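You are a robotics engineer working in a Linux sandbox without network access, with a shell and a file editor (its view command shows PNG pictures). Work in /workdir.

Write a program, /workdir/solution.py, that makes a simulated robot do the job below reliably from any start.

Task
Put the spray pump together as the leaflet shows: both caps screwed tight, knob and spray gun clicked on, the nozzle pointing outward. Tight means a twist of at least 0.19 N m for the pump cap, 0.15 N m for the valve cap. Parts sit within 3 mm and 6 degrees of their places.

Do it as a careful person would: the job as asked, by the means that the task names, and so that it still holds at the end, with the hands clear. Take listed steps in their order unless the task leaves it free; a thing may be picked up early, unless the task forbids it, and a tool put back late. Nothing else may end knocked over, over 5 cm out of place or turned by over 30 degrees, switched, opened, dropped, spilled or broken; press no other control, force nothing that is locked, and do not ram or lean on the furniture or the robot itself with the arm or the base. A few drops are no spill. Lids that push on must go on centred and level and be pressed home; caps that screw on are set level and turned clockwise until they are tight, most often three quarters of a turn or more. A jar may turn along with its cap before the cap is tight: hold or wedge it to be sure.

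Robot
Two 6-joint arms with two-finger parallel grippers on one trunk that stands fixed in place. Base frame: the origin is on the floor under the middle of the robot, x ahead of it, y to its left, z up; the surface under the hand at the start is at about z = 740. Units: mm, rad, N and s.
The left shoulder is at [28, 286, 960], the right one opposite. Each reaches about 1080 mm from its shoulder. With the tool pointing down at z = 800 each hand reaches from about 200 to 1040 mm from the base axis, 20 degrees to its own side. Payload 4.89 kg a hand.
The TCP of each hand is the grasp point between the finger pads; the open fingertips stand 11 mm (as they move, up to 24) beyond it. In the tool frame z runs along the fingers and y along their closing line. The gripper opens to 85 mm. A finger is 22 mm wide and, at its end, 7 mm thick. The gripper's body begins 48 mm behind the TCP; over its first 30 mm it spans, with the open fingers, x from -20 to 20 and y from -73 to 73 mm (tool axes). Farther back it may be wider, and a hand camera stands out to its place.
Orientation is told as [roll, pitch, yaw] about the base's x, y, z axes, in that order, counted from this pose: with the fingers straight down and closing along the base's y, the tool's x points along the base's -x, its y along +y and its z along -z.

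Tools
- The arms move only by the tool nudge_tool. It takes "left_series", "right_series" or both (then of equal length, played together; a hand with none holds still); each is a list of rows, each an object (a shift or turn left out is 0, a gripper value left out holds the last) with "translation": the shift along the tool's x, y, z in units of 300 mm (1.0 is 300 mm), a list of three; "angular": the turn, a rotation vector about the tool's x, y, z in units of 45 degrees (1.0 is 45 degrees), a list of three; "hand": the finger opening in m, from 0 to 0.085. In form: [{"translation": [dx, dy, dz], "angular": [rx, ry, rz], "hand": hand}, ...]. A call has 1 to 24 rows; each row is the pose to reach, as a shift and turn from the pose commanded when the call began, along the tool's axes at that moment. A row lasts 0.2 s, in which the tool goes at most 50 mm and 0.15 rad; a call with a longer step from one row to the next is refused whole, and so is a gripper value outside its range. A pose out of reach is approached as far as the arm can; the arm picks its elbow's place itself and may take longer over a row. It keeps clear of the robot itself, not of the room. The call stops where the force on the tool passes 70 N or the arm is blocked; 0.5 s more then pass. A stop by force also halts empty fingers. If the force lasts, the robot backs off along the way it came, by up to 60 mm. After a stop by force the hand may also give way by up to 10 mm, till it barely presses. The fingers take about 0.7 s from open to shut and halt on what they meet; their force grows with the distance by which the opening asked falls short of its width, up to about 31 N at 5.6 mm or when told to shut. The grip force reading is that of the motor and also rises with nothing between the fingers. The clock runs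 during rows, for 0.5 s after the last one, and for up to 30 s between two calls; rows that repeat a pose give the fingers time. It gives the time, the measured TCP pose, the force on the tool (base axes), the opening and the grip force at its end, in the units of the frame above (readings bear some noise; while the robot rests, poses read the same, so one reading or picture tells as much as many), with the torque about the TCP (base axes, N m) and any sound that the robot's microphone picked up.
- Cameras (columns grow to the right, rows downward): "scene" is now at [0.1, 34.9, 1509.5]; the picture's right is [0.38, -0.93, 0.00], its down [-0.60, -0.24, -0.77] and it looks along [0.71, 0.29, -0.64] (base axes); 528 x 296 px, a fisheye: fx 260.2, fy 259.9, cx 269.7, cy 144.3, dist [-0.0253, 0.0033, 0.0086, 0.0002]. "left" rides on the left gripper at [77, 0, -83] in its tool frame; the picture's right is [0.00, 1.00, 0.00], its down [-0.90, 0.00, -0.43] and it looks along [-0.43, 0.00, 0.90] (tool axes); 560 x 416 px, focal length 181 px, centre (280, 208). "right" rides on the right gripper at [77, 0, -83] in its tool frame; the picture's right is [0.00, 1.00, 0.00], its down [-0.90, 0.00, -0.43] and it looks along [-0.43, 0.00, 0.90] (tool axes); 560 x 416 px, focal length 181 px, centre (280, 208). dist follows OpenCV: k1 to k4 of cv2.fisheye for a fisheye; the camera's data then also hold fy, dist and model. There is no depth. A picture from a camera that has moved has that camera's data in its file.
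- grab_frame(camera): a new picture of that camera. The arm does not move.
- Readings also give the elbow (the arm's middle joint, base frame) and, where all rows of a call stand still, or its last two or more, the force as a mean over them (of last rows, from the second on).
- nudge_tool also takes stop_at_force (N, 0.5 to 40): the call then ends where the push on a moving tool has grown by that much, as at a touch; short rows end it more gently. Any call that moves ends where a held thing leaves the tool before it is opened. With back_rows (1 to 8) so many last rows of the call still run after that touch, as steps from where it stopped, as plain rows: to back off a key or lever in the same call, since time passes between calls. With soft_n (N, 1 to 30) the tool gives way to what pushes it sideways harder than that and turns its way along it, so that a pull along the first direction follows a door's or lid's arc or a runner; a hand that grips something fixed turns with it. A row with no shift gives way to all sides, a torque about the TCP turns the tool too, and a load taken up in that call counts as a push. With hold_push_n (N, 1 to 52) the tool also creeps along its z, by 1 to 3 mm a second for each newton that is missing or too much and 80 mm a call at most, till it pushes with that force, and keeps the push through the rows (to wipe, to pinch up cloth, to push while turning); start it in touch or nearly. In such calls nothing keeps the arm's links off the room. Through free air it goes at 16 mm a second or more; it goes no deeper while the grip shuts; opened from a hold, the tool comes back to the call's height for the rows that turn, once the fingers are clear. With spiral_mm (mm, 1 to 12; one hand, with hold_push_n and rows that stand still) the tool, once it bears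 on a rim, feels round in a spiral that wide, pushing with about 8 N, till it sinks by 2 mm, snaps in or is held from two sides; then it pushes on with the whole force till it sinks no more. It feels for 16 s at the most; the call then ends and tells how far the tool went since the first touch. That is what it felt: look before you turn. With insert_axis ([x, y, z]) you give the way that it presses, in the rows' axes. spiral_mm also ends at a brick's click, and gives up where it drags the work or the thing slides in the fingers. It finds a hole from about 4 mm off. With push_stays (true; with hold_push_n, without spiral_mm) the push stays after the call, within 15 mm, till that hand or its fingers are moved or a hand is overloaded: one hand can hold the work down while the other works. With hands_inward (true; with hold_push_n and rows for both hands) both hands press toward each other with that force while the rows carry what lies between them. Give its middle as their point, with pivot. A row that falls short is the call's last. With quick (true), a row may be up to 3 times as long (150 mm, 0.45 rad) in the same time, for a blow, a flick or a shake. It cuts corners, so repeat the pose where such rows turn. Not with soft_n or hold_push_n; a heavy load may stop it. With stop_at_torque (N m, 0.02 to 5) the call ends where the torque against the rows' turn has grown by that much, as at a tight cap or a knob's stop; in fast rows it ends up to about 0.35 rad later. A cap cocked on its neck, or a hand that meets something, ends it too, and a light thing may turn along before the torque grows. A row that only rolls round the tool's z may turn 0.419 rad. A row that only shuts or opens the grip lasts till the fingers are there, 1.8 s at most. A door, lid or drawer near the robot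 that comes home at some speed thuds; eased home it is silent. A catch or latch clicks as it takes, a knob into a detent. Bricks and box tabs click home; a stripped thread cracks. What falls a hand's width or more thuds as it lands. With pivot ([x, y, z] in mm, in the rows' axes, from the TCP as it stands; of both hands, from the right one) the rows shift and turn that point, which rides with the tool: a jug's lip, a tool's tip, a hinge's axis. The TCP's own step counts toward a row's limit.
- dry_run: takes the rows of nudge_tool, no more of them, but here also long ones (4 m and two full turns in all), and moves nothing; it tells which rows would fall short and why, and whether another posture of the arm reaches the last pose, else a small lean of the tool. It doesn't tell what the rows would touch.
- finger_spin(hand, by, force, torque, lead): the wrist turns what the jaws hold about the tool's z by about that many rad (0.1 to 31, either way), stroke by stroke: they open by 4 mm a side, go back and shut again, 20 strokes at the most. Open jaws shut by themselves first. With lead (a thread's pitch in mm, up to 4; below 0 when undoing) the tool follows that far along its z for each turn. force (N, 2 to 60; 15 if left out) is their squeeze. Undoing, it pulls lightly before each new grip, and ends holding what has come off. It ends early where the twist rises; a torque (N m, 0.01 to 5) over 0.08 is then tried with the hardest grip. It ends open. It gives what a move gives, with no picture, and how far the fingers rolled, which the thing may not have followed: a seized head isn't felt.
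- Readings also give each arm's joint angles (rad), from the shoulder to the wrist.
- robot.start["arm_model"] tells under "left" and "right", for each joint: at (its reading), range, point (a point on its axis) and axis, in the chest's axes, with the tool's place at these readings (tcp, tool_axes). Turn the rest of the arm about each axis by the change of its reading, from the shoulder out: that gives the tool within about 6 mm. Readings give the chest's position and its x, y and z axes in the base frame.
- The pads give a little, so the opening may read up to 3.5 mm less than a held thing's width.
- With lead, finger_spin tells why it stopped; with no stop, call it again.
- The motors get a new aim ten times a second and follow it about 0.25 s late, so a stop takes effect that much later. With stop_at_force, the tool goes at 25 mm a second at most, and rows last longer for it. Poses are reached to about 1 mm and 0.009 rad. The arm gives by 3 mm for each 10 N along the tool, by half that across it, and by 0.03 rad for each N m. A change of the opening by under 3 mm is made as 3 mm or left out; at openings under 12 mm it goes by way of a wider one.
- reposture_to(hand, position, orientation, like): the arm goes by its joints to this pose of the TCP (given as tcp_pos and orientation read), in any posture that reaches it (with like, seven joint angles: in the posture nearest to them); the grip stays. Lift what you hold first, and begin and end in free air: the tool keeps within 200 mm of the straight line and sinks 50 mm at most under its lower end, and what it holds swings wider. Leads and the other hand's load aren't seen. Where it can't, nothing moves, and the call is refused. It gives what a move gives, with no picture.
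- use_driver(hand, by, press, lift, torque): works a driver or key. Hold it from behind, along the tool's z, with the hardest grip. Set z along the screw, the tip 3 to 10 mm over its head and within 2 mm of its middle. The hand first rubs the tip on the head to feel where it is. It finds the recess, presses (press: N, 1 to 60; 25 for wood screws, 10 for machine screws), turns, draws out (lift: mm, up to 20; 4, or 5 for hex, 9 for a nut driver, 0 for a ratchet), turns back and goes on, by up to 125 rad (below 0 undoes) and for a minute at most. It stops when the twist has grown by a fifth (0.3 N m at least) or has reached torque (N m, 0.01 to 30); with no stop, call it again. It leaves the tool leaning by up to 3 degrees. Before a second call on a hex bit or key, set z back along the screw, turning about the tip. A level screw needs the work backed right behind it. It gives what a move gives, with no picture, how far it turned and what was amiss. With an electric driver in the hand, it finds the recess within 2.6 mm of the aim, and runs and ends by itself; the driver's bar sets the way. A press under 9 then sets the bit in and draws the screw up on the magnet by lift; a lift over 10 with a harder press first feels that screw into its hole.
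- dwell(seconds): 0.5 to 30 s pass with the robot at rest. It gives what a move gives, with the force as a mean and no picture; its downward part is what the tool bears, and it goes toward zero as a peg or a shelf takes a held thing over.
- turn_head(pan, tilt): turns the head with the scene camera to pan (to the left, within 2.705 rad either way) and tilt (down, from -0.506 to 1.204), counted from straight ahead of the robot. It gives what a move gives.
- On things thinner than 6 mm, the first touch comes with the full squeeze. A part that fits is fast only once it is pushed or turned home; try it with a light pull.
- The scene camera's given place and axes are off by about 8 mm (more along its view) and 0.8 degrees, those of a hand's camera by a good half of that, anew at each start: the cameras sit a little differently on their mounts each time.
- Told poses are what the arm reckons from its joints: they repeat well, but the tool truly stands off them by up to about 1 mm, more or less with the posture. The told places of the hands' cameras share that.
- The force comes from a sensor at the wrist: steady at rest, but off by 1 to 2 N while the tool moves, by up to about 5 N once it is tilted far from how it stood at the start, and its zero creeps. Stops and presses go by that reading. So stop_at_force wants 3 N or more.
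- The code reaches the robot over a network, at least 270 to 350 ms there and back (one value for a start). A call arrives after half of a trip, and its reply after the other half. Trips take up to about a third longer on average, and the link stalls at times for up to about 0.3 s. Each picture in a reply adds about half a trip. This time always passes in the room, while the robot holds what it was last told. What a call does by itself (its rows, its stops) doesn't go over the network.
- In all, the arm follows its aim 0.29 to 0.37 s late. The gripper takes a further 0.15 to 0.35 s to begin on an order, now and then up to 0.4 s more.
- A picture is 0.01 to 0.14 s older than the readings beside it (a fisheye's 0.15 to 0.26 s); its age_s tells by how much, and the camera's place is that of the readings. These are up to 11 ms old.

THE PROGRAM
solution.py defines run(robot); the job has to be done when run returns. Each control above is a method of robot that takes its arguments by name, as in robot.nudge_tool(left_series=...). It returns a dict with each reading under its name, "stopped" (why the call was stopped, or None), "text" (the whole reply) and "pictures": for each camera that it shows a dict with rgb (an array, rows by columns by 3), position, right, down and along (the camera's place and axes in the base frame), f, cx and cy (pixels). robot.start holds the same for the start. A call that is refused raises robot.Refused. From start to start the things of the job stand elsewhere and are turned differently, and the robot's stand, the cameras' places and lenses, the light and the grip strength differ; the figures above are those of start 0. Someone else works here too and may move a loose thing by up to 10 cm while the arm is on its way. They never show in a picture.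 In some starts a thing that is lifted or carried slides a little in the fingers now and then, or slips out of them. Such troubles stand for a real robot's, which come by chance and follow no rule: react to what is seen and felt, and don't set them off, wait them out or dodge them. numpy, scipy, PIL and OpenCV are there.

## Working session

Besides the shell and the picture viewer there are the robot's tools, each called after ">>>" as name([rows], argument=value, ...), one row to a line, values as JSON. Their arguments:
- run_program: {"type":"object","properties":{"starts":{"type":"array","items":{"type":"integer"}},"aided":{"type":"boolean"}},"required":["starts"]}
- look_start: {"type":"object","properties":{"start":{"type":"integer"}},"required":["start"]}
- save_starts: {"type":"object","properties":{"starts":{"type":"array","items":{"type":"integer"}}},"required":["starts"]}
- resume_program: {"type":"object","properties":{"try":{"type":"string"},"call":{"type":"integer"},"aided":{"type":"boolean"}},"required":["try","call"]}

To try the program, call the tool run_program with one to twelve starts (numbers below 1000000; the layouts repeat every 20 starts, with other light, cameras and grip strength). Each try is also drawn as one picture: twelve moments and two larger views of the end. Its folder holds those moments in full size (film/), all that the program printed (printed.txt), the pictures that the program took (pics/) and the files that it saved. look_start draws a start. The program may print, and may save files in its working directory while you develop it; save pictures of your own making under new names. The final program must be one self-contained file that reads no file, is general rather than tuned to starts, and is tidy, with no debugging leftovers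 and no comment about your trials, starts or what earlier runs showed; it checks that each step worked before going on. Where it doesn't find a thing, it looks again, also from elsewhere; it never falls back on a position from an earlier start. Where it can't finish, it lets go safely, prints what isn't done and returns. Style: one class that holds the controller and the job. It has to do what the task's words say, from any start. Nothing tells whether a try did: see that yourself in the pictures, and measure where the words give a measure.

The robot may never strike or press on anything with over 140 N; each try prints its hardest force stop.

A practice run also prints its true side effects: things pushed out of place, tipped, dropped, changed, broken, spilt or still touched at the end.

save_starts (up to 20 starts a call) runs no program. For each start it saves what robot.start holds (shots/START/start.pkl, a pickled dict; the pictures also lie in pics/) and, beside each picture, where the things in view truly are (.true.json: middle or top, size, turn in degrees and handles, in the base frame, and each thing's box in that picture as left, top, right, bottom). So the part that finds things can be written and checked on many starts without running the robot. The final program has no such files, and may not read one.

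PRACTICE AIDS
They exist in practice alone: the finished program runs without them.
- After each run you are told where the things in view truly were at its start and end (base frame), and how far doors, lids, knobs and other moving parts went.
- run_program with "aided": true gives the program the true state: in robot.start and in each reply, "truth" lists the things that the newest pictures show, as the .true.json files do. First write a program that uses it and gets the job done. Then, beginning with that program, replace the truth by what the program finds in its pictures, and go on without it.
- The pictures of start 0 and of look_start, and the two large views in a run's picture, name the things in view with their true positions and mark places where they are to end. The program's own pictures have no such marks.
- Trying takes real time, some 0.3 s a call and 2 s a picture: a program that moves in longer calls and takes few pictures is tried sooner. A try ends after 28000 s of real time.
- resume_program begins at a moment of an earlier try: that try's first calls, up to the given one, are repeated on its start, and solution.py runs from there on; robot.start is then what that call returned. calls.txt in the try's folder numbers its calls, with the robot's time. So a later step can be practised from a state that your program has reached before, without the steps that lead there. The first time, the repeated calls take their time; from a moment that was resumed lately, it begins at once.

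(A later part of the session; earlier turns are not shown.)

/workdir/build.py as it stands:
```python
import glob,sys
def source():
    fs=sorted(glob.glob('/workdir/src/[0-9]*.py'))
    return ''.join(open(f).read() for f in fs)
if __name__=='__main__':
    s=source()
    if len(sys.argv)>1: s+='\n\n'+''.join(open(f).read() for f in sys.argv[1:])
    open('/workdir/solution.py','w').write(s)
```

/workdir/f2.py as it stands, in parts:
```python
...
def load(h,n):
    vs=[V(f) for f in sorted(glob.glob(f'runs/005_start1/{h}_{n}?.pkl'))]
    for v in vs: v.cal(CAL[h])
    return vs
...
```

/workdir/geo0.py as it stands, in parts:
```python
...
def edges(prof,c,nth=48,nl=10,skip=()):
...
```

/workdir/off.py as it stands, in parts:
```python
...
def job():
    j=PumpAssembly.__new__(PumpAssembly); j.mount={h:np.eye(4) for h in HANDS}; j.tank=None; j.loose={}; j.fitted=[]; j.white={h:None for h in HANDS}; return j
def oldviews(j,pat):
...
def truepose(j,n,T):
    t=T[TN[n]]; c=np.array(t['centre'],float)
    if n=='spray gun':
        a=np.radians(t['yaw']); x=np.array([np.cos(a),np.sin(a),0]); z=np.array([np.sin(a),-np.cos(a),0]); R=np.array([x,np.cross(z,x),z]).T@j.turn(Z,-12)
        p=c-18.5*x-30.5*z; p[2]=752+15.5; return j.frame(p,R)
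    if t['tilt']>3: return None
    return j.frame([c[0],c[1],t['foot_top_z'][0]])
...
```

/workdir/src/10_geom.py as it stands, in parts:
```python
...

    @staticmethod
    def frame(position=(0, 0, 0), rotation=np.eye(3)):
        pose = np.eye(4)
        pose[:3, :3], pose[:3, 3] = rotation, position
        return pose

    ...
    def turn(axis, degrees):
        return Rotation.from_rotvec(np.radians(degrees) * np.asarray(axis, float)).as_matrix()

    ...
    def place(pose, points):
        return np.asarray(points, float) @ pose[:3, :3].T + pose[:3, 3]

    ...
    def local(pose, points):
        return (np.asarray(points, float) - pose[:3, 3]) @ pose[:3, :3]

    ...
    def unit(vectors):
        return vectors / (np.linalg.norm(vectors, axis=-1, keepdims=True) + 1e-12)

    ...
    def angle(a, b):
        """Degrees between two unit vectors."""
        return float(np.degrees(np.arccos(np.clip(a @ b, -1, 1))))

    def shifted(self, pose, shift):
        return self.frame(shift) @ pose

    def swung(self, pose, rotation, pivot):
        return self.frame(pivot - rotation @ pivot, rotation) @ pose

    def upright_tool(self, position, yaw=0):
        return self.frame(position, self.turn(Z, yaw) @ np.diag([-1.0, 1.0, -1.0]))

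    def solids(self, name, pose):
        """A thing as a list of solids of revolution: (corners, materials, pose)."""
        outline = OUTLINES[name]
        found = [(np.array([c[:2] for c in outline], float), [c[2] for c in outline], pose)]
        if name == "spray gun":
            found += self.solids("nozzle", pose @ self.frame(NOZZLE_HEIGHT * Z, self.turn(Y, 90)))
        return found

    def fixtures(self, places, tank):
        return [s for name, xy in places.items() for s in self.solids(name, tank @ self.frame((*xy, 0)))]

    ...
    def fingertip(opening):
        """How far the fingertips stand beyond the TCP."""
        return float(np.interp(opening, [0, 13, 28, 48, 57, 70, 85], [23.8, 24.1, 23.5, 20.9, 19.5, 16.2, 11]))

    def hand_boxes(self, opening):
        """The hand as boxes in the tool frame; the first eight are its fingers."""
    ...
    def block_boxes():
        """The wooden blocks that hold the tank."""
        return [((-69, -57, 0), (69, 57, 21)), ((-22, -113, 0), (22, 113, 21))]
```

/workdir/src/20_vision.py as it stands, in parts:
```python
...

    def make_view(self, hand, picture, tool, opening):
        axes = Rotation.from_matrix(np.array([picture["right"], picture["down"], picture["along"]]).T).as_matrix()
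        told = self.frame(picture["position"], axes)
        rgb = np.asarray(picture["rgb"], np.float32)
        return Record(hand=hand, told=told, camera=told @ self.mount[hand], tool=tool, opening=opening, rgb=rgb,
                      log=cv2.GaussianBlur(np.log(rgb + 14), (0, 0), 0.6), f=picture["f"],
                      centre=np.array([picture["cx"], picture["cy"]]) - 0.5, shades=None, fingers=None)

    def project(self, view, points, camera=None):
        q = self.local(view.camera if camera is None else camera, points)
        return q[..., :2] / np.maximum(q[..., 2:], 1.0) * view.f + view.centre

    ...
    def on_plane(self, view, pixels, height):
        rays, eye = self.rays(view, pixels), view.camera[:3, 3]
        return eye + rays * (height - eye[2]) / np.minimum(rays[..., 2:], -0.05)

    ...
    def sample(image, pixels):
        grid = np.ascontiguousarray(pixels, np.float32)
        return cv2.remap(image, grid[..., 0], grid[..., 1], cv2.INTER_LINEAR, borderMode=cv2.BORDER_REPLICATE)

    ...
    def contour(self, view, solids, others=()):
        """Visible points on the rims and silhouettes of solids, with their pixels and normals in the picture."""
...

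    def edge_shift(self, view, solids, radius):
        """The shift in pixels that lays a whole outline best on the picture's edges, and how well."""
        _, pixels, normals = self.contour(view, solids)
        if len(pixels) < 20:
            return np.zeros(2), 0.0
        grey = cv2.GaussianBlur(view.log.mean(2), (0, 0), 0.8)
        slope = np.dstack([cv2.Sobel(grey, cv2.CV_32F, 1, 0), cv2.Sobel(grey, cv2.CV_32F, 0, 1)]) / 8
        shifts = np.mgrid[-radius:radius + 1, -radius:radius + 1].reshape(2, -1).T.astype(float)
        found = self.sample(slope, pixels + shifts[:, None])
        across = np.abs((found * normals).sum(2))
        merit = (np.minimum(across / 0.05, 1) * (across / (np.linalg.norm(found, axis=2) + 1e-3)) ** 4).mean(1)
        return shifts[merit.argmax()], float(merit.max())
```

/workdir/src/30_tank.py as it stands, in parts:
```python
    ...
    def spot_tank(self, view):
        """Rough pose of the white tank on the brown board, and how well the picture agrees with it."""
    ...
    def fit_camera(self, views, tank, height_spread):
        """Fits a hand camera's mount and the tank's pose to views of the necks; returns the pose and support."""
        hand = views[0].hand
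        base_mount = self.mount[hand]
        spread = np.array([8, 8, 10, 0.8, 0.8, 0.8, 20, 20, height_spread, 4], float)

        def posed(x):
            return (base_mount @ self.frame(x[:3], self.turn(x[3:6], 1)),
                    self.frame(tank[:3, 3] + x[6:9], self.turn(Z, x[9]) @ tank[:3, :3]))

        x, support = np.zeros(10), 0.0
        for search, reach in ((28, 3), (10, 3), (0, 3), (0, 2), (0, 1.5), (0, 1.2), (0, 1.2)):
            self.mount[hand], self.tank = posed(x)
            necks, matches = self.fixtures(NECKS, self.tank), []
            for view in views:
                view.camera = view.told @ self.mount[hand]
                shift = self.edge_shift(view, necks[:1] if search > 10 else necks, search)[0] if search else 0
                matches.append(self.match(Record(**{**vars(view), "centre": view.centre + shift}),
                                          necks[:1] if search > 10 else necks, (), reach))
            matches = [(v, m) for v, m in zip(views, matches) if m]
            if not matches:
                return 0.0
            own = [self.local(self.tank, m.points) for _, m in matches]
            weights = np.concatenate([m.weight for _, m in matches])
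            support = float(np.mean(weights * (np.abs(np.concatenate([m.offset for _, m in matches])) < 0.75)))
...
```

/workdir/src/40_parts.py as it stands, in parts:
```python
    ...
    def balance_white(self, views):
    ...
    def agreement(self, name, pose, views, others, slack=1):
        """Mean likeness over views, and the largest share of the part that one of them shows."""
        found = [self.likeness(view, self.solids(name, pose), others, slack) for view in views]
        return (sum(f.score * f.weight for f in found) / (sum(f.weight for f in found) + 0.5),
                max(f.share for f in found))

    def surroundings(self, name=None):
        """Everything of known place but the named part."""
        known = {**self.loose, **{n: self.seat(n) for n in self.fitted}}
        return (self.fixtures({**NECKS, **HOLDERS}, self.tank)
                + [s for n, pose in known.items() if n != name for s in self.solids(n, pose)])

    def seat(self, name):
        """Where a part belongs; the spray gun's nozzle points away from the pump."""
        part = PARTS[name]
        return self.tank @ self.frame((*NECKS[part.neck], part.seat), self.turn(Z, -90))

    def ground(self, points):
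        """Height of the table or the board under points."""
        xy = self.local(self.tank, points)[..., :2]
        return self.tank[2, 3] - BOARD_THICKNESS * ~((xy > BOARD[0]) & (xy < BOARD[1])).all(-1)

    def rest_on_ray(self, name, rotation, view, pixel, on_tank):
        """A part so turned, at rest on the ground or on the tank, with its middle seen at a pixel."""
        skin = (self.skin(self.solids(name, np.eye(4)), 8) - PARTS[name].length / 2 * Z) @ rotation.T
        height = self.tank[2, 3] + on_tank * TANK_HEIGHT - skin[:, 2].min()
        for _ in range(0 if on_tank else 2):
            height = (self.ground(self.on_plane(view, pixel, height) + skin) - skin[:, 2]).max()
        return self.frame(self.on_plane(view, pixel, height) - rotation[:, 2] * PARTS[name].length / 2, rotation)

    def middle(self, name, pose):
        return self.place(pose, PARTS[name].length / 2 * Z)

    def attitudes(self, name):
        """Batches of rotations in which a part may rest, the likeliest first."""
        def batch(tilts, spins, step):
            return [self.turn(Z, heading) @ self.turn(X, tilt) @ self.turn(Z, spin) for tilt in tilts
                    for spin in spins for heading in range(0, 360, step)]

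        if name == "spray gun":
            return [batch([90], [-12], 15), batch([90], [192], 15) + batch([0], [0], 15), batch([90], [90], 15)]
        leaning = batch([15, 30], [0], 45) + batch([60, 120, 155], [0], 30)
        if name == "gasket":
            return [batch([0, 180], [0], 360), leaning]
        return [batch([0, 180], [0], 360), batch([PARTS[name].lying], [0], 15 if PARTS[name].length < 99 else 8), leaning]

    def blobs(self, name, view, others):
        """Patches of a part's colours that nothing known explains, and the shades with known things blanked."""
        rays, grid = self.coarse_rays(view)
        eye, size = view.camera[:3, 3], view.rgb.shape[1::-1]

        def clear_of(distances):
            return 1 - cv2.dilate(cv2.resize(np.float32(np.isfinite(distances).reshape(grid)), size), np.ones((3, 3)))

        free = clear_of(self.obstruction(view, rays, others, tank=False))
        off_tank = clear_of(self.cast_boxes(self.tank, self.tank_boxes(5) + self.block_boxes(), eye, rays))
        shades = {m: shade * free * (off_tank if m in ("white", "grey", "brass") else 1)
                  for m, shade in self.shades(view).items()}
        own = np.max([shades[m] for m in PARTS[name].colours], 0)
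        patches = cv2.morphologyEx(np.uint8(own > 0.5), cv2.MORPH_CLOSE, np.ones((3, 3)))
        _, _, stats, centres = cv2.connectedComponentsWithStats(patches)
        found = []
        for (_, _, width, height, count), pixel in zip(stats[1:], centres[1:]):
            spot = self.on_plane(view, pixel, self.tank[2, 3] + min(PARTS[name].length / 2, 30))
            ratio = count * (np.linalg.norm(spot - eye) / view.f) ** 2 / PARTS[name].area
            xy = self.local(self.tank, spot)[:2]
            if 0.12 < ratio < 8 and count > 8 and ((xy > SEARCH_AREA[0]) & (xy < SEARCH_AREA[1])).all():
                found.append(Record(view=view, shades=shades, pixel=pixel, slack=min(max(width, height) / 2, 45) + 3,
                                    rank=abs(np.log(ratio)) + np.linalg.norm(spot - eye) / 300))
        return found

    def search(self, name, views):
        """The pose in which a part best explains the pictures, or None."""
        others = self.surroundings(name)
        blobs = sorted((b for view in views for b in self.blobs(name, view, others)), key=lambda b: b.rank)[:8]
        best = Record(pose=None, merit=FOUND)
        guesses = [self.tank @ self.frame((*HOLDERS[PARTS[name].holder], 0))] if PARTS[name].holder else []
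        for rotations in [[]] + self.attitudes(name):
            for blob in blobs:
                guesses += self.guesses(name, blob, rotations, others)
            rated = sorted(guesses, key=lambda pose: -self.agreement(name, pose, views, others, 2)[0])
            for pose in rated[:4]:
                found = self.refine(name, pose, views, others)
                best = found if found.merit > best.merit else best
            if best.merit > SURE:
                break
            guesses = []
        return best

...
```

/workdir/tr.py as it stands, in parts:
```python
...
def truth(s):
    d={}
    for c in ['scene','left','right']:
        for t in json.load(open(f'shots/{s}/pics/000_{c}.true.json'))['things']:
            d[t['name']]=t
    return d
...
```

```bash
cd /workdir && cat > src/00_head.py <<'E'
"""Assembles the spray pump in the leaflet's order. Lengths are in mm, forces in N, angles in degrees."""
from itertools import product
from types import SimpleNamespace as Record

import cv2
import numpy as np
from scipy.spatial.transform import Rotation

X, Y, Z = np.eye(3)
FINGERS_DOWN = np.diag([-1.0, 1.0, -1.0])
HANDS = ("left", "right")
SIDE = {"left": 1, "right": -1}
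OTHER = {"left": "right", "right": "left"}

# Outlines of round things: (radius, height, colour up to the next corner), from the foot outward and up.
OUTLINES = {
    "relief valve": [(0, 0, "brass"), (6.1, 0, "brass"), (6.1, 14.5, "grey"), (6.1, 28, "grey"), (3.2, 29.8, "brass"),
                     (0, 30, "")],
    "valve cap": [(0, 24, "red"), (10.6, 24, "red"), (10.6, 0, "red"), (13.1, 0, "red"), (13.8, 28, "red"),
                  (0, 28, "")],
    "gasket": [(17.7, 0, "red"), (19.4, 0, "red"), (19.8, 8.3, "red"), (24, 8.3, "red"), (24, 12, "red"),
               (17.7, 12, "red"), (17.7, 0, "")],
    "barrel": [(0, 0, "grey"), (17, 0, "grey"), (17, 96.8, "grey"), (23.9, 96.8, "grey"), (23.9, 100.6, "grey"),
               (18.4, 100.6, "grey"), (18.4, 108, "grey"), (14.2, 108, "grey"), (14.2, 4, "grey"), (0, 4, "")],
    "piston": [(0, 0, "white"), (13.7, 0, "white"), (13.7, 6.2, "grey"), (13.7, 9.5, "white"), (13.7, 13, "white"),
               (6.2, 13, "white"), (6.2, 135, "white"), (0, 135, "")],
    "pump cap": [(6.5, 36.5, "grey"), (25, 36.5, "grey"), (25, 0, "grey"), (28.2, 0, "grey"), (28.2, 40, "grey"),
                 (6.5, 40, "grey"), (6.5, 36.5, "")],
    "knob": [(0, 14, "any"), (6.2, 14, "any"), (6.2, 0, "yellow"), (11, 0, "yellow"), (11, 19, "yellow"),
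             (20.7, 19, "yellow"), (20.7, 29, "yellow"), (15.7, 34, "yellow"), (0, 34, "")],
    "suction tube": [(0, 0, "blue"), (4.1, 0, "blue"), (4.1, 14, "white"), (4, 110, "white"), (5, 110, "white"),
                     (5, 119.3, "white"), (10.7, 119.3, "white"), (10.7, 122.6, "white"), (6.3, 122.6, "white"),
                     (6.3, 136, "white"), (0, 136, "")],
    "spray gun": [(0, 30, "grey"), (11.2, 30, "grey"), (11.2, 0, "grey"), (14.8, 0, "grey"), (14.8, 33.5, "yellow"),
                  (15.3, 33.5, "yellow"), (15.3, 53, "yellow"), (12.5, 56, "yellow"), (6.3, 56, "red"),
                  (6.3, 61, "red"), (0, 61, "")],
    "nozzle": [(4.9, 14.8, "yellow"), (4.9, 40, "brass"), (6.2, 40, "brass"), (6.2, 49.5, "brass"), (0, 52, "")],
    "pump neck": [(24, 112, "white"), (24, 136, "white"), (20.45, 136, "any"), (20.45, 108, "")],
    "valve neck": [(10, 112, "white"), (10, 130, "white"), (7.05, 130, "any"), (7.05, 112, "")],
    "gun neck": [(10.9, 112, "white"), (10.9, 131.8, "white"), (5.8, 131.5, "any"), (5.8, 108, "")],
    "piston holder": [(15, 0, "grey"), (18.5, 0, "grey"), (18.5, 13.5, "grey"), (15, 13.5, "grey"), (15, 0, "")],
    "tube holder": [(5.9, 0, "grey"), (8.8, 0, "grey"), (8.8, 60, "grey"), (5.9, 60, "grey"), (5.9, 0, "")],
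    "barrel holder": [(18.5, 0, "grey"), (22, 0, "grey"), (22, 14, "grey"), (18.5, 14, "grey"), (18.5, 0, "")],
    "valve holder": [(7.5, 0, "grey"), (11, 0, "grey"), (11, 7, "grey"), (7.5, 7, "grey"), (7.5, 0, "")],
}
NOZZLE_HEIGHT = 45

# The tank's frame: origin on the board under the pump neck, y toward the valve neck, z up.
NECKS = {"pump neck": (0, 0), "valve neck": (0, 66), "gun neck": (0, -66)}
HOLDERS = {"piston holder": (60, 290), "tube holder": (60, -200), "barrel holder": (60, 200),
           "valve holder": (-60, -190)}
TANK_HALF = np.array([52.0, 96.0])
TANK_HEIGHT = 112
NECK_HEIGHT = 136
BOARD = np.array([[-180.0, -390.0], [140.0, 390.0]])
BOARD_THICKNESS = 12
TABLE_HEIGHT = 740
SEARCH_AREA = np.array([[-290.0, -560.0], [210.0, 560.0]])
CLEAR_HEIGHT = 152

# The parts in the leaflet's order.
#   mouth, touch, seat: height of the foot over the board as it enters, as it comes to rest, and when it is home
#   top, foot: grips from either end as (width, height of the fingertips on the part, offset from its axis)
#   lying: its tilt when it lies on its side; area: how large it looks, in mm^2; torque: N m to tighten it with
PARTS = {
    "relief valve": Record(neck="valve neck", mouth=130, touch=112, seat=112, top=(12, 19, 0), foot=(12, 15, 0),
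                           length=30, lying=90, area=280, colours=("grey", "brass")),
    "valve cap": Record(neck="valve neck", mouth=142, touch=121.5, seat=118, top=(27.6, 9, 0), foot=(27, 13, 0),
                        length=28, lying=90, area=850, colours=("red",), torque=0.25, pitch=2),
    "gasket": Record(neck="pump neck", mouth=136, touch=131, seat=128, top=(9.2, 5, 19.2), foot=(6, 8, 16.8),
                     length=12, lying=90, area=1000, colours=("red",)),
    "barrel": Record(neck="pump neck", mouth=140, touch=44, seat=44, top=(36.8, 101.3, 0), foot=(34, 55, 0),
                     length=108, lying=86, area=4000, colours=("grey",)),
    "piston": Record(neck="pump neck", mouth=152, touch=47.7, seat=47.7, top=(12.2, 110, 0), foot=(12.2, 62, 0),
                     length=135, lying=93, area=1600, colours=("white",), holder="piston holder"),
    "pump cap": Record(neck="pump neck", mouth=183, touch=122.5, seat=116, top=(56.6, 16, 0), foot=(56.6, 18, 0),
                       length=40, lying=90, area=3200, colours=("grey",), torque=0.33, pitch=3),
    "knob": Record(neck="pump neck", mouth=183, touch=170, seat=169, top=(41.4, 14, 0), foot=(22, 16, 0),
                   length=34, lying=64, area=1400, colours=("yellow",), clicks=True),
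    "suction tube": Record(neck="gun neck", mouth=132, touch=13, seat=13, top=(12.8, 123.4, 0), foot=(8, 85, 0),
                           length=136, lying=87, area=1200, colours=("white",), holder="tube holder"),
    "spray gun": Record(neck="gun neck", mouth=149, touch=123, seat=122, top=(30.5, 30, 0), foot=(29.6, 25, 0),
                        length=61, lying=90, area=1100, colours=("yellow",), clicks=True),
}
SEARCH_ORDER = ("piston", "suction tube", "knob", "spray gun", "valve cap", "gasket", "barrel", "pump cap",
                "relief valve")

# Where the left hand looks from, in the tank's frame, round by round; the right hand mirrors it.
SURVEY_SPOTS = ([(-30, 130), (60, 310), (115, 50)], [(-90, 40), (-70, 320), (40, 440), (125, 190)],
                [(10, 30), (-110, 190), (130, 370), (130, 0)])
E
cat > src/05_class.py <<'E'

EDGE_WEIGHT = 0.6
FOUND, SURE = 0.42, 0.62
ATTEMPTS = 6


class PumpAssembly:
    """Sees with the two hand cameras, plans clear grasps and fits the parts one by one."""

    def __init__(self, robot):
        self.robot = robot
        self.readings = dict(robot.start)
        self.tool = {hand: self.read_tool(hand) for hand in HANDS}
        self.lens = {hand: np.linalg.inv(self.tool[hand]) @ self.told_camera(robot.start["pictures"][hand])
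                     for hand in HANDS}
        self.mount = {hand: np.eye(4) for hand in HANDS}
        self.white = {}
        self.tank = None
        self.loose = {}
        self.doubtful = set()
        self.fitted = {}
        self.held = None
        self.clicked = False

    # ---------------------------------------------------------------- geometry

E
python3 - <<'E'
s=open('/workdir/src/10_geom.py').read()
s=s.replace('self.turn(Z, yaw) @ np.diag([-1.0, 1.0, -1.0])','self.turn(Z, yaw) @ FINGERS_DOWN')
s=s.replace('''    @staticmethod
    def tank_boxes''','''    def box_skin(self, pose, boxes, spacing):
        points = []
        for low, high in np.asarray(boxes, float):
            lines = [np.linspace(a, b, int((b - a) / spacing) + 2) for a, b in zip(low, high)]
            grid = np.stack(np.meshgrid(*lines), -1).reshape(-1, 3)
            points.append(grid[((grid == low) | (grid == high)).any(1)])
        return self.place(pose, np.vstack(points))

    @staticmethod
    def tank_boxes''')
open('/workdir/src/10_geom.py','w').write(s)
s=open('/workdir/src/20_vision.py').read()
a=s.index('    def make_view'); b=s.index('    def project')
s=s[:a]+'''    def told_camera(self, picture):
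        axes = np.array([picture["right"], picture["down"], picture["along"]]).T
        return self.frame(picture["position"], Rotation.from_matrix(axes).as_matrix())

    def make_view(self, hand, picture, tool, opening):
        told, rgb = self.told_camera(picture), np.asarray(picture["rgb"], np.float32)
        return Record(hand=hand, told=told, camera=told @ self.mount[hand], tool=tool, opening=opening, rgb=rgb,
                      log=cv2.GaussianBlur(np.log(rgb + 14), (0, 0), 0.6), f=picture["f"],
                      centre=np.array([picture["cx"], picture["cy"]]) - 0.5, shades=None)

    def look(self, hand):
        picture = self.robot.grab_frame(camera=hand)["pictures"][hand]
        self.tool[hand] = self.told_camera(picture) @ np.linalg.inv(self.lens[hand])
        return self.make_view(hand, picture, self.tool[hand], self.opening(hand))

'''+s[b:]
a=s.index('    def edge_shift')
s=s[:a]+'''    def edge_merit(self, view, pixels, normals):
        """For each row of pixels, how well they lie on edges that run across the normals."""
        grey = cv2.GaussianBlur(view.log.mean(2), (0, 0), 0.8)
        slope = np.dstack([cv2.Sobel(grey, cv2.CV_32F, 1, 0), cv2.Sobel(grey, cv2.CV_32F, 0, 1)]) / 8
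        found = self.sample(slope, pixels)
        across = np.abs((found * normals).sum(2))
        return (np.minimum(across / 0.05, 1) * (across / (np.linalg.norm(found, axis=2) + 1e-3)) ** 4).mean(1)

    def edge_shift(self, view, solids, radius):
        """The shift in pixels that lays a whole outline best on the picture's edges."""
        _, pixels, normals = self.contour(view, solids)
        if len(pixels) < 20:
            return np.zeros(2)
        shifts = np.mgrid[-radius:radius + 1, -radius:radius + 1].reshape(2, -1).T.astype(float)
        return shifts[self.edge_merit(view, pixels + shifts[:, None], normals).argmax()]

'''
open('/workdir/src/20_vision.py','w').write(s)
s=open('/workdir/src/30_tank.py').read()
s=s.replace('necks, search)[0] if search','necks, search) if search').replace('returns the pose and support','returns the support')
s=s.rstrip('\n')+'''

    def calibrate(self, hand):
        """Finds the tank, learns how the hand's camera sits, and feels the neck's rim for the true height."""
        side = SIDE[hand]
        for spot in ((550, 60 * side), (680, 160 * side), (470, -60 * side)):
            self.go(hand, self.upright_tool((*spot, TABLE_HEIGHT + 380)), 85)
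            tank, merit = self.spot_tank(self.look(hand))
            if merit < 0.5:
                continue
            views, self.mount[hand] = [], np.eye(4)
            for offset, yaw in (((5, 0, 258), 0), ((45, 50 * side, 198), 0), ((5, 0, 198), 90 * side),
                                ((5, 0, 198), 0), ((5, 0, 198), -90 * side)):
                self.go(hand, self.upright_tool(self.place(tank, offset), yaw))
                views.append(self.look(hand))
            if self.fit_camera(views, tank, 3) < 0.3:
                continue
            rim = self.feel_height(hand, self.place(self.tank, NECK_HEIGHT * Z), 38, 0)
            self.go(hand, self.shifted(self.tool[hand], 60 * Z), 85)
            tank = self.shifted(self.tank, (rim - NECK_HEIGHT - self.tank[2, 3]) * Z)
            self.mount[hand] = np.eye(4)
            if self.fit_camera(views, tank, 0.01) > 0.3:
                self.balance_white(views)
                return views[0]
        raise RuntimeError("the tank was not found")

    def follow_tank(self, view, others=()):
        """The tank has play between its blocks: fits its place anew to what is seen on top of it."""
        def crown(tank):
            return self.fixtures(NECKS, tank) + [s for n, own in self.fitted.items() for s in self.solids(n, tank @ own)]

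        tank, support = self.fit(crown, self.tank, [view], (1.5, 1.5, 0, 0, 0, 1), others=others, reaches=(2.5, 1.5, 1.2))
        if support > 0.3:
            self.tank = tank

'''
open('/workdir/src/30_tank.py','w').write(s)

s=open('/workdir/src/40_parts.py').read()
s=s.replace("known = {**self.loose, **{n: self.seat(n) for n in self.fitted}}","known = {**self.loose, **{n: self.tank @ own for n, own in self.fitted.items()}}")
a=s.index('    def rest_on_ray'); b=s.index('    def middle')
s=s[:a]+'''    def rest_on_ray(self, name, rotation, view, pixel, level):
        """A part so turned, with its middle seen at a pixel, at rest on the ground (level 0) or on the tank."""
        skin = (self.skin(self.solids(name, np.eye(4)), 8) - PARTS[name].length / 2 * Z) @ rotation.T
        height = self.tank[2, 3] + level - skin[:, 2].min()
        for _ in range(0 if level else 2):
            height = (self.ground(self.on_plane(view, pixel, height) + skin) - skin[:, 2]).max()
        return self.frame(self.on_plane(view, pixel, height) - rotation[:, 2] * PARTS[name].length / 2, rotation)

'''+s[b:]
a=s.index('    def attitudes'); b=s.index('    def blobs')
s=s[:a]+'''    def attitudes(self, name):
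        """Batches of rotations in which a part may rest, the likeliest first."""
        def batch(tilts, step, spin=0):
            return [self.turn(Z, heading) @ self.turn(X, tilt) @ self.turn(Z, spin)
                    for tilt in tilts for heading in range(0, 360, step)]

        if name == "spray gun":
            return [batch([90], 15, -12) + batch([90], 15, 192), batch([0], 15)]
        lying = batch([PARTS[name].lying], 15 if PARTS[name].length < 99 else 8)
        return [batch([0, 180], 360), lying, batch([15, 30], 45) + batch([60, 120, 155], 30)]

'''+s[b:]
a=s.index('    def search')
s=s[:a]+'''    def search(self, name, views, thorough):
        """The pose in which a part best explains the views, with its merit; the pose is None if there is none."""
        part, others = PARTS[name], self.surroundings(name)
        guesses = [self.loose[name]] if name in self.loose else []
        if hasattr(part, "holder"):
            guesses.append(self.tank @ self.frame((*HOLDERS[part.holder], 0)))
        if name == self.next_part():
            guesses.append(self.shifted(self.seat(name), (part.touch - part.seat) * Z * (name != "gasket")))
        best, blobs = Record(pose=None, merit=FOUND), None
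        for rotations in [None] + self.attitudes(name)[:None if thorough else 1]:
            if rotations:
                if blobs is None:
                    blobs = sorted((b for v in views for b in self.blobs(name, v, others)), key=lambda b: b.rank)[:8]
                guesses = [pose for blob in blobs for pose in self.guesses(name, blob, rotations, others)]
            for pose in sorted(guesses, key=lambda p: -self.agreement(name, p, views, others, 2)[0])[:4]:
                found = self.refine(name, pose, views, others)
                best = found if found.merit > best.merit + 0.03 * (best.pose is not None) else best
            if best.merit > SURE:
                break
        return best

    def guesses(self, name, blob, rotations, others):
        """The few poses among the rotations that best explain one blob."""
        view, rated = blob.view, []
        over = self.local(self.tank, self.on_plane(view, blob.pixel, self.tank[2, 3] + NECK_HEIGHT))[:2]
        for level, rotation in product((0, TANK_HEIGHT, NECK_HEIGHT) if (abs(over) < TANK_HALF).all() else (0,), rotations):
            pose = self.rest_on_ray(name, rotation, view, blob.pixel, level)
            found = self.likeness(view, self.solids(name, pose), others, blob.slack, blob.shades)
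            rated.append((found.score * min(found.share / 0.4, 1), rotation, blob.pixel + found.shift, level))
        poses = []
        for score, rotation, pixel, level in sorted(rated, key=lambda r: -r[0])[:3]:
            if score > 0.3:
                pose = self.rest_on_ray(name, rotation, view, pixel, level)
                pixel = pixel + self.likeness(view, self.solids(name, pose), others, 5).shift
                poses.append(self.rest_on_ray(name, rotation, view, pixel, level))
        return poses

    def refine(self, name, pose, views, others):
        """Fits a resting part to the edges in the views, and rates the result by edges and colours."""
        views = [v for v in views if self.likeness(v, self.solids(name, pose), others).share > 0.15]
        if not views:
            return Record(pose=pose, merit=0.0)
        axis = pose[:3, 2]
        across = X if abs(axis[2]) > 0.99 else self.unit(np.cross(Z, axis))
        if abs(axis[2]) > 0.998:
            sway = 1.5 if name == "suction tube" else 0
            spread = (8, 8, 0.3, sway, sway, 10)
        elif abs(axis[2]) < 0.2:
            spread = (8, 8, 1, 2, 8, 10)
        else:
            spread = (8, 8, 3, 8, 8, 10)
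        pose, support = self.fit(lambda p: self.solids(name, p), pose, views, spread,
                                 np.array([across, np.cross(Z, across), Z]).T, self.middle(name, pose), others)
        colour, share = self.agreement(name, pose, views, others, 0)
        merit = (0.65 * colour + 0.35 * support) * min(share / 0.7, 1)
        return Record(pose=pose, merit=merit + 0.03 * (pose[2, 2] > 0.998), colour=colour, support=support)

    def next_part(self):
        return next((name for name in PARTS if name not in self.fitted), None)

    def review(self, views, wanted):
        """Checks the remembered places of parts against new views, and looks for those that are missing."""
        names = [n for n in SEARCH_ORDER if n not in self.fitted and not (self.held and self.held.name == n)]
        gone = set()
        for name in (n for n in names if n in self.loose):
            score, share = self.agreement(name, self.loose[name], views, self.surroundings(name), 3)
            near = min(np.linalg.norm((self.loose[name] - v.tool)[:2, 3]) for v in views) < 230
            if near and share > 0.5 and score < 0.4:
                gone.add(name)
        remembered = {name: self.loose.pop(name) for name in gone | (self.doubtful & set(self.loose))}
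        for name in (n for n in names if n not in self.loose):
            found = self.search(name, views, name == wanted or name in gone)
            if found.pose is not None:
                self.loose[name] = found.pose
                self.doubtful.discard(name)
        for name in set(remembered) - set(self.loose):
            self.loose[name] = remembered[name]
            self.doubtful.add(name)

    def survey(self, name, views=()):
        """Looks over the board from more and more places until the named part is found."""
        views = list(views)
        for spots in SURVEY_SPOTS:
            for hand in sorted(HANDS, key=lambda h: h != self.active_hand()):
                self.park(OTHER[hand])
                for x, y in spots:
                    self.travel(hand, self.upright_tool(self.place(self.tank, (x, y * SIDE[hand], 250))), 85)
                    views.append(self.look(hand))
            self.review(views, name)
            if self.is_known(name):
                return
            views = []
        raise RuntimeError("it was not found")

    def is_known(self, name):
        return name in self.loose and name not in self.doubtful

'''
open('/workdir/src/40_parts.py','w').write(s)
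E
cat > src/50_motion.py <<'E'
    # ---------------------------------------------------------------- moving

    def call(self, control, **arguments):
        reply = getattr(self.robot, control)(**arguments)
        self.readings.update(reply)
        self.tool = {hand: self.read_tool(hand) for hand in HANDS}
        self.clicked |= any(line.startswith("heard") and ("snap" in line or "click" in line)
                            for line in reply["text"].splitlines())
        return reply

    def read_tool(self, hand):
        axes = Rotation.from_euler("xyz", self.readings[f"{hand}_orientation"]).as_matrix()
        return self.frame(self.readings[f"{hand}_tcp_pos"], axes @ FINGERS_DOWN)

    def opening(self, hand):
        return self.readings[f"{hand}_grip_width"]

    def nudge(self, hand, rows, **options):
        return self.call("nudge_tool", **{f"{hand}_series": rows}, **options)

    def set_opening(self, hand, opening):
        self.nudge(hand, [{"hand": min(opening, 85) / 1000}])

    def arm(self, hand, tool):
        """The arm's posture at a tool pose: the tool's lean (a rotation vector) and yaw, the wrist's twist,
        the middles of the wrist's three housings, and whether the arm reaches that far."""
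        axis = tool[:3, 2]
        lean = self.unit(np.cross(-Z, axis)) * self.angle(-Z, axis)
        upright = self.turn(-lean, 1) @ tool[:3, :3]
        shoulder, wrist = np.array([60, 420 * SIDE[hand], 960]), tool[:3, 3] - 242 * axis
        x, y, _ = wrist - shoulder
        pan = np.degrees(np.arctan2(y, x) + SIDE[hand] * np.arcsin(min(134 / np.hypot(x, y), 1)))
        twist = (np.degrees(np.arctan2(-upright[0, 1], upright[1, 1])) - pan + 180) % 360 - 180
        normal = self.turn(Z, pan) @ Y
        housing = wrist + 100 * self.unit(np.cross(normal, axis))
        forearm = housing + 127 * SIDE[hand] * normal
        return Record(lean=lean, yaw=pan + twist, twist=twist, housings=np.array([wrist, housing, forearm]),
                      reaches=170 < np.linalg.norm(forearm - shoulder) < 795 and abs(twist) < 160)

    def path(self, hand, start, goal, stride, swing=7.5):
        """Poses along a straight move; the wrist turns the way that keeps it within its range."""
        a, b = self.arm(hand, start), self.arm(hand, goal)
        turning = np.hypot(np.linalg.norm(b.lean - a.lean), b.yaw - a.yaw) * (1 + np.linalg.norm([a.lean, b.lean]) / 400)
        count = int(max(np.linalg.norm((goal - start)[:3, 3]) / stride, turning / swing)) + 1
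        return [self.frame(start[:3, 3] + u * (goal - start)[:3, 3],
                           self.turn(a.lean + u * (b.lean - a.lean), 1) @ self.turn(Z, a.yaw + u * (b.yaw - a.yaw))
                           @ FINGERS_DOWN) for u in np.r_[np.arange(1, count), count - 0.3, count] / count]

    def move(self, hand, goal, stride=45, opening=None, rest=0, **options):
        """Moves in a straight line and tells why it stopped short, if it did."""
        start = self.tool[hand]
        poses = self.path(hand, start, goal, stride) + [goal] * rest
        for leg in np.array_split(np.array(poses), (len(poses) - 1) // 23 + 1):
            steps = np.linalg.inv(start) @ leg
            rows = [{"translation": (step[:3, 3] / 300).tolist(),
                     "angular": (Rotation.from_matrix(step[:3, :3]).as_rotvec(degrees=True) / 45).tolist()}
                    for step in steps]
            if opening is not None and abs(min(opening, 85) - self.opening(hand)) > 1:
                rows[0]["hand"] = min(opening, 85) / 1000
            stopped, start = self.nudge(hand, rows, **options)["stopped"], leg[-1]
            self.check_held()
            if stopped:
                return stopped
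        return None

    def go(self, hand, goal, opening=None, stride=45):
        """A move through free air that has to arrive."""
        for _ in range(3):
            stopped = self.move(hand, goal, stride, opening)
            if stopped and "held thing" not in stopped:
                break
            error = np.linalg.inv(goal) @ self.tool[hand]
            if np.linalg.norm(error[:3, 3]) < 4 and Rotation.from_matrix(error[:3, :3]).magnitude() < 0.04:
                return
        raise RuntimeError(f"the {hand} hand did not get where it was sent")

    def feel(self, hand, goal, force=5, stride=5):
        """A slow move that ends at a touch; tells whether there was one."""
        stopped = self.move(hand, goal, stride, stop_at_force=force)
        if stopped and "held thing" in stopped:
            stopped = self.move(hand, goal, stride, stop_at_force=force)
        return bool(stopped)

    def aim(self, hand, goal, point):
        """Brings a point that rides with the tool (given in its axes) exactly to where the goal has it."""
        for _ in range(3):
            self.move(hand, goal, 12, rest=2)
            if np.linalg.norm((self.place(goal, point) - self.place(self.tool[hand], point))[:2]) < 0.35:
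                return

    def press(self, hand, force, **options):
        """Pushes straight down with a force, then takes the load off; returns the tool's pose under load."""
        self.nudge(hand, [{}] * 4, hold_push_n=force, insert_axis=(-self.tool[hand][2, :3]).tolist(), **options)
        self.check_held()
        loaded, push = self.tool[hand], self.readings[f"{hand}_wrist_force"][2]
        self.move(hand, self.shifted(loaded, 0.48 * max(push - 2, 0) * Z), 6)
        return loaded

    def feel_height(self, hand, spot, opening, yaw):
        """The height of a level face near a spot, felt with the fingertips."""
        self.go(hand, self.upright_tool(spot + (self.fingertip(opening) + 30) * Z, yaw), opening)
        self.go(hand, self.upright_tool(spot + (self.fingertip(opening) + 10) * Z, yaw), opening, 12)
        if not self.feel(hand, self.shifted(self.tool[hand], -22 * Z), 4, 2.5):
            raise RuntimeError("the fingertips met nothing")
        return self.tool[hand][2, 3] - self.fingertip(self.opening(hand))

    def check_held(self):
        if self.held and self.opening(self.held.hand) < 2.5:
            self.loose[self.held.name] = self.fallen_pose()
            self.doubtful.add(self.held.name)
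            self.held = None
            raise RuntimeError("it slipped out of the fingers")

    def fallen_pose(self):
        x, y, _ = self.place(self.tool[self.held.hand], self.held.pose[:3, 3])
        return self.frame((x, y, self.tank[2, 3]))

    # ---------------------------------------------------------------- keeping clear

    def obstacles(self, hand, name=None):
        """Points on everything that a hand may not touch, the named part apart."""
        y, z = np.mgrid[-330:331:15, -12:260:15].reshape(2, -1)
        leaflet = self.place(self.tank, np.c_[156 + z / 2, y, z])
        other = self.box_skin(self.tool[OTHER[hand]], self.hand_boxes(self.opening(OTHER[hand])), 9)
        return np.vstack([self.box_skin(self.tank, self.tank_boxes(1) + self.block_boxes(), 6),
                          self.skin(self.surroundings(name), 5), leaflet, other])

    def gap(self, tool, boxes, points):
        """The least distance, up to 25, between boxes that ride with the tool and points."""
        points = self.local(tool, points)
        points = points[((points > boxes[:, 0].min(0) - 25) & (points < boxes[:, 1].max(0) + 25)).all(1)]
        outside = np.maximum(np.maximum(boxes[:, :1] - points, points - boxes[:, 1:]), 0)
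        return float(np.sqrt((outside ** 2).sum(2).min(initial=625)))

    def clearance(self, hand, tool, boxes, points):
        """The room that is left around the hand and the wrist; below zero where the arm does not reach."""
        arm = self.arm(hand, tool)
        if not arm.reaches:
            return -1.0
        low = points[points[:, 2] < self.tank[2, 3] + 262]
        wrist = min(np.linalg.norm(low - housing, axis=1).min() for housing in arm.housings) - 62
        return min(self.gap(tool, boxes, points), wrist)

    def lowest(self, tool, boxes):
        """Height of the lowest corner of boxes that ride with the tool."""
        return tool[2, 3] + (boxes * tool[2, :3]).min(1).sum(1).min()

    def bulk(self, hand, opening=None):
        """Boxes around the hand and what it carries."""
        boxes = np.vstack([self.hand_boxes(w) for w in {self.opening(hand), min(opening or self.opening(hand), 85)}])
        if self.held and self.held.hand == hand:
            skin = self.skin(self.solids(self.held.name, self.held.pose), 200)
            boxes = np.vstack([boxes, [(skin.min(0), skin.max(0))]])
        return boxes

    def raised(self, tool, boxes, height=CLEAR_HEIGHT):
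        """A pose lifted, where needed, until its lowest point is that high over the board."""
        return self.shifted(tool, max(self.tank[2, 3] + height - self.lowest(tool, boxes), 0) * Z)

    def travel(self, hand, goal, opening=None):
        """Up, across over everything, and down."""
        boxes, points = self.bulk(hand, opening), self.obstacles(hand)
        start = self.tool[hand]
        for height in range(CLEAR_HEIGHT, 330, 15):
            up, over = self.raised(start, boxes, height), self.raised(goal, boxes, height)
            if all(self.gap(pose, boxes, points) > 12 and self.lowest(pose, boxes) > self.tank[2, 3] + CLEAR_HEIGHT - 8
                   for pose in self.path(hand, up, over, 20, 10)):
                break
        if up[2, 3] > start[2, 3] + 3:
            self.go(hand, up, stride=30)
        if over[2, 3] > goal[2, 3] + 3:
            self.go(hand, over, opening)
        self.go(hand, goal, opening, 45 if over[2, 3] <= goal[2, 3] + 3 else 25)

    def parking(self, hand):
        return self.upright_tool(self.place(self.tank, (-40, 400 * SIDE[hand], 340)))

    def park(self, hand):
        if np.linalg.norm((self.tool[hand] - self.parking(hand))[:3, 3]) > 30:
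            self.travel(hand, self.parking(hand), 85)

    def active_hand(self):
        return max(HANDS, key=lambda hand: np.linalg.norm((self.tool[hand] - self.parking(hand))[:3, 3]))

E
cat > src/60_grasp.py <<'E'
    # ---------------------------------------------------------------- grasping

    def grip(self, name, end, lean, spin, side=1, higher=0):
        """A grip on a part's top or foot, leaning from its axis about the closing line: the tool in the part's frame."""
        width, tips, offset = getattr(PARTS[name], end)
        rotation = self.turn(Z, spin) @ (FINGERS_DOWN if end == "top" else np.eye(3)) @ self.turn(Y, lean)
        bite = min(max(width / 2 - 2, 3), 9) if abs(lean) > 45 else 7
        back = higher + bite * np.cos(np.radians(lean)) + 11 * abs(np.sin(np.radians(lean)))
        position = (tips + (back if end == "top" else -back)) * Z + rotation @ (0, side * offset, bite - self.fingertip(width))
        return Record(end=end, lean=lean, width=width, offset=side * offset, tool=self.frame(position, rotation))

    def approach_boxes(self, width, opening):
        """What the hand sweeps as it comes in along its axis and shuts."""
        boxes = np.vstack([self.hand_boxes(min(opening, 85)), self.hand_boxes(width)[:8]])
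        boxes[:, 0, 2] = -290
        return boxes

    def fouls_nozzle(self, name, grip):
        return name == "spray gun" and self.gap(grip.tool, self.hand_boxes(grip.width + 18),
                                                self.skin(self.solids(name, np.eye(4))[1:], 4)) < 2

    def plan_grasp(self, name, shunned):
        """The hand, grip and opening that leave the most room, with the least lean."""
        pose = self.loose[name]
        hand = "left" if self.local(self.tank, pose[:3, 3])[1] > 0 else "right"
        self.park(OTHER[hand])
        points = self.obstacles(hand, name)
        points = points[np.linalg.norm(points - pose[:3, 3], axis=1) < 450]
        level = self.local(self.frame(rotation=pose[:3, :3]), Z if abs(pose[2, 2]) < 0.998 else X)
        spins = np.degrees(np.arctan2(level[1], level[0])) + np.arange(0, 360, 15)
        ways = [("top", lean) for lean in (0, -12, 12, -25, 25)] + [("foot", s * a) for s in (1, -1) for a in (90, 78, 65, 30)]
        best = Record(cost=np.inf)
        for (end, lean), spin, side in product(ways, spins, (1, -1) if name == "gasket" else (1,)):
            grip = self.grip(name, end, lean, spin, side)
            tool = pose @ grip.tool
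            tilt = self.angle(-Z, tool[:3, 2])
            if tilt > 36 or self.fouls_nozzle(name, grip):
                continue
            effort = (0.2 * tilt + 0.15 * (abs(lean) if end == "top" else 120 - abs(lean))
                      + 0.012 * abs(self.arm(hand, tool).twist)
                      + 4 * sum(np.abs(tool[:3, :3] - old[:3, :3]).max() < 0.4 for old in shunned))
            tips = self.place(tool, [(x, y * grip.width / 2, self.fingertip(grip.width)) for x in (-11, 11) for y in (-1, 1)])
            sunk = (self.ground(tips) + 1.2 - tips[:, 2]).max()
            if sunk > 3 or effort - 12 > best.cost:
                continue
            tool = self.shifted(tool, max(sunk, 0) * Z)
            for spare in (16,) if name == "gasket" else (20, 10):
                boxes = self.approach_boxes(grip.width, grip.width + spare)
                room = min(self.clearance(hand, self.shifted(tool, up * Z), boxes, points)
                           for up in ((0, 40, 80, 120) if tilt > 5 else (0,)))
                cost = effort + 3 * (spare == 10) - min(room, 12) - min(room, 4) + 4
                if room > 1.5 and cost < best.cost:
                    best = Record(cost=cost, hand=hand, grip=grip, own=np.linalg.inv(pose) @ tool, room=room,
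                                  opening=grip.width + spare, boxes=boxes)
        if np.isinf(best.cost):
            raise RuntimeError("there is no room to grasp it")
        return best

    def stands_still(self, name, plan, views):
        """Looks again on the way to a part and sharpens its pose; false if the plan no longer holds."""
        before = self.loose[name]
        self.review(views[-1:], name)
        if self.loose[name] is not before or not self.is_known(name):
            return False
        others = self.surroundings(name)
        found = self.refine(name, before, views, others)
        if found.merit < SURE or len(views) == 2:
            found = self.search(name, views, True)
            if found.pose is None:
                self.doubtful.add(name)
                return False
        self.loose[name] = found.pose
        change = np.linalg.inv(before) @ found.pose
        return (np.linalg.norm(change[:3, 3]) < 8 and Rotation.from_matrix(change[:3, :3]).magnitude() < 0.2
                and self.clearance(plan.hand, found.pose @ plan.own, plan.boxes, self.obstacles(plan.hand, name))
                > min(plan.room, 4) - 1.5)

    def is_home(self, name, pose, slack=0):
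        own = np.linalg.inv(self.seat(name)) @ pose
        return np.hypot(*own[:2, 3]) < 3 and -2.5 < own[2, 3] < 2.5 + slack and self.angle(own[:3, 2], Z) < 5

    def pick(self, name):
        """Finds a part and takes it up; leaves it if it turns out to sit in its place."""
        shunned, part = [], PARTS[name]
        for _ in range(2 * ATTEMPTS):
            if not self.is_known(name):
                self.recall(name)
            if not hasattr(part, "clicks") and self.is_home(name, self.loose[name], part.touch - part.seat):
                return
            plan = self.plan_grasp(name, shunned)
            hand = plan.hand
            reach = self.local(plan.own, self.skin(self.solids(name, np.eye(4)), 200))[:, 2].min()
            back = self.frame((reach - self.fingertip(plan.opening) - 12) * Z)
            self.travel(hand, self.raised(self.loose[name] @ plan.own @ back, plan.boxes, CLEAR_HEIGHT + 25), plan.opening)
            views = [self.look(hand)]
            if not self.stands_still(name, plan, views):
                continue
            self.go(hand, self.loose[name] @ plan.own @ back, plan.opening, 20)
            views.append(self.look(hand))
            if not self.stands_still(name, plan, views):
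                continue
            goal = self.loose[name] @ plan.own
            self.move(hand, goal @ back, 12, rest=1)
            self.feel(hand, goal, 4)
            arrived = np.linalg.norm((self.tool[hand] - goal)[:3, 3]) < 2.5
            view = self.look(hand)
            if arrived and self.agreement(name, self.loose[name], [view], self.surroundings(name), 3)[0] > 0.3:
                self.set_opening(hand, 0)
                if abs(self.opening(hand) - plan.grip.width) < 4:
                    return self.take(name, hand, plan.grip, self.loose.pop(name))
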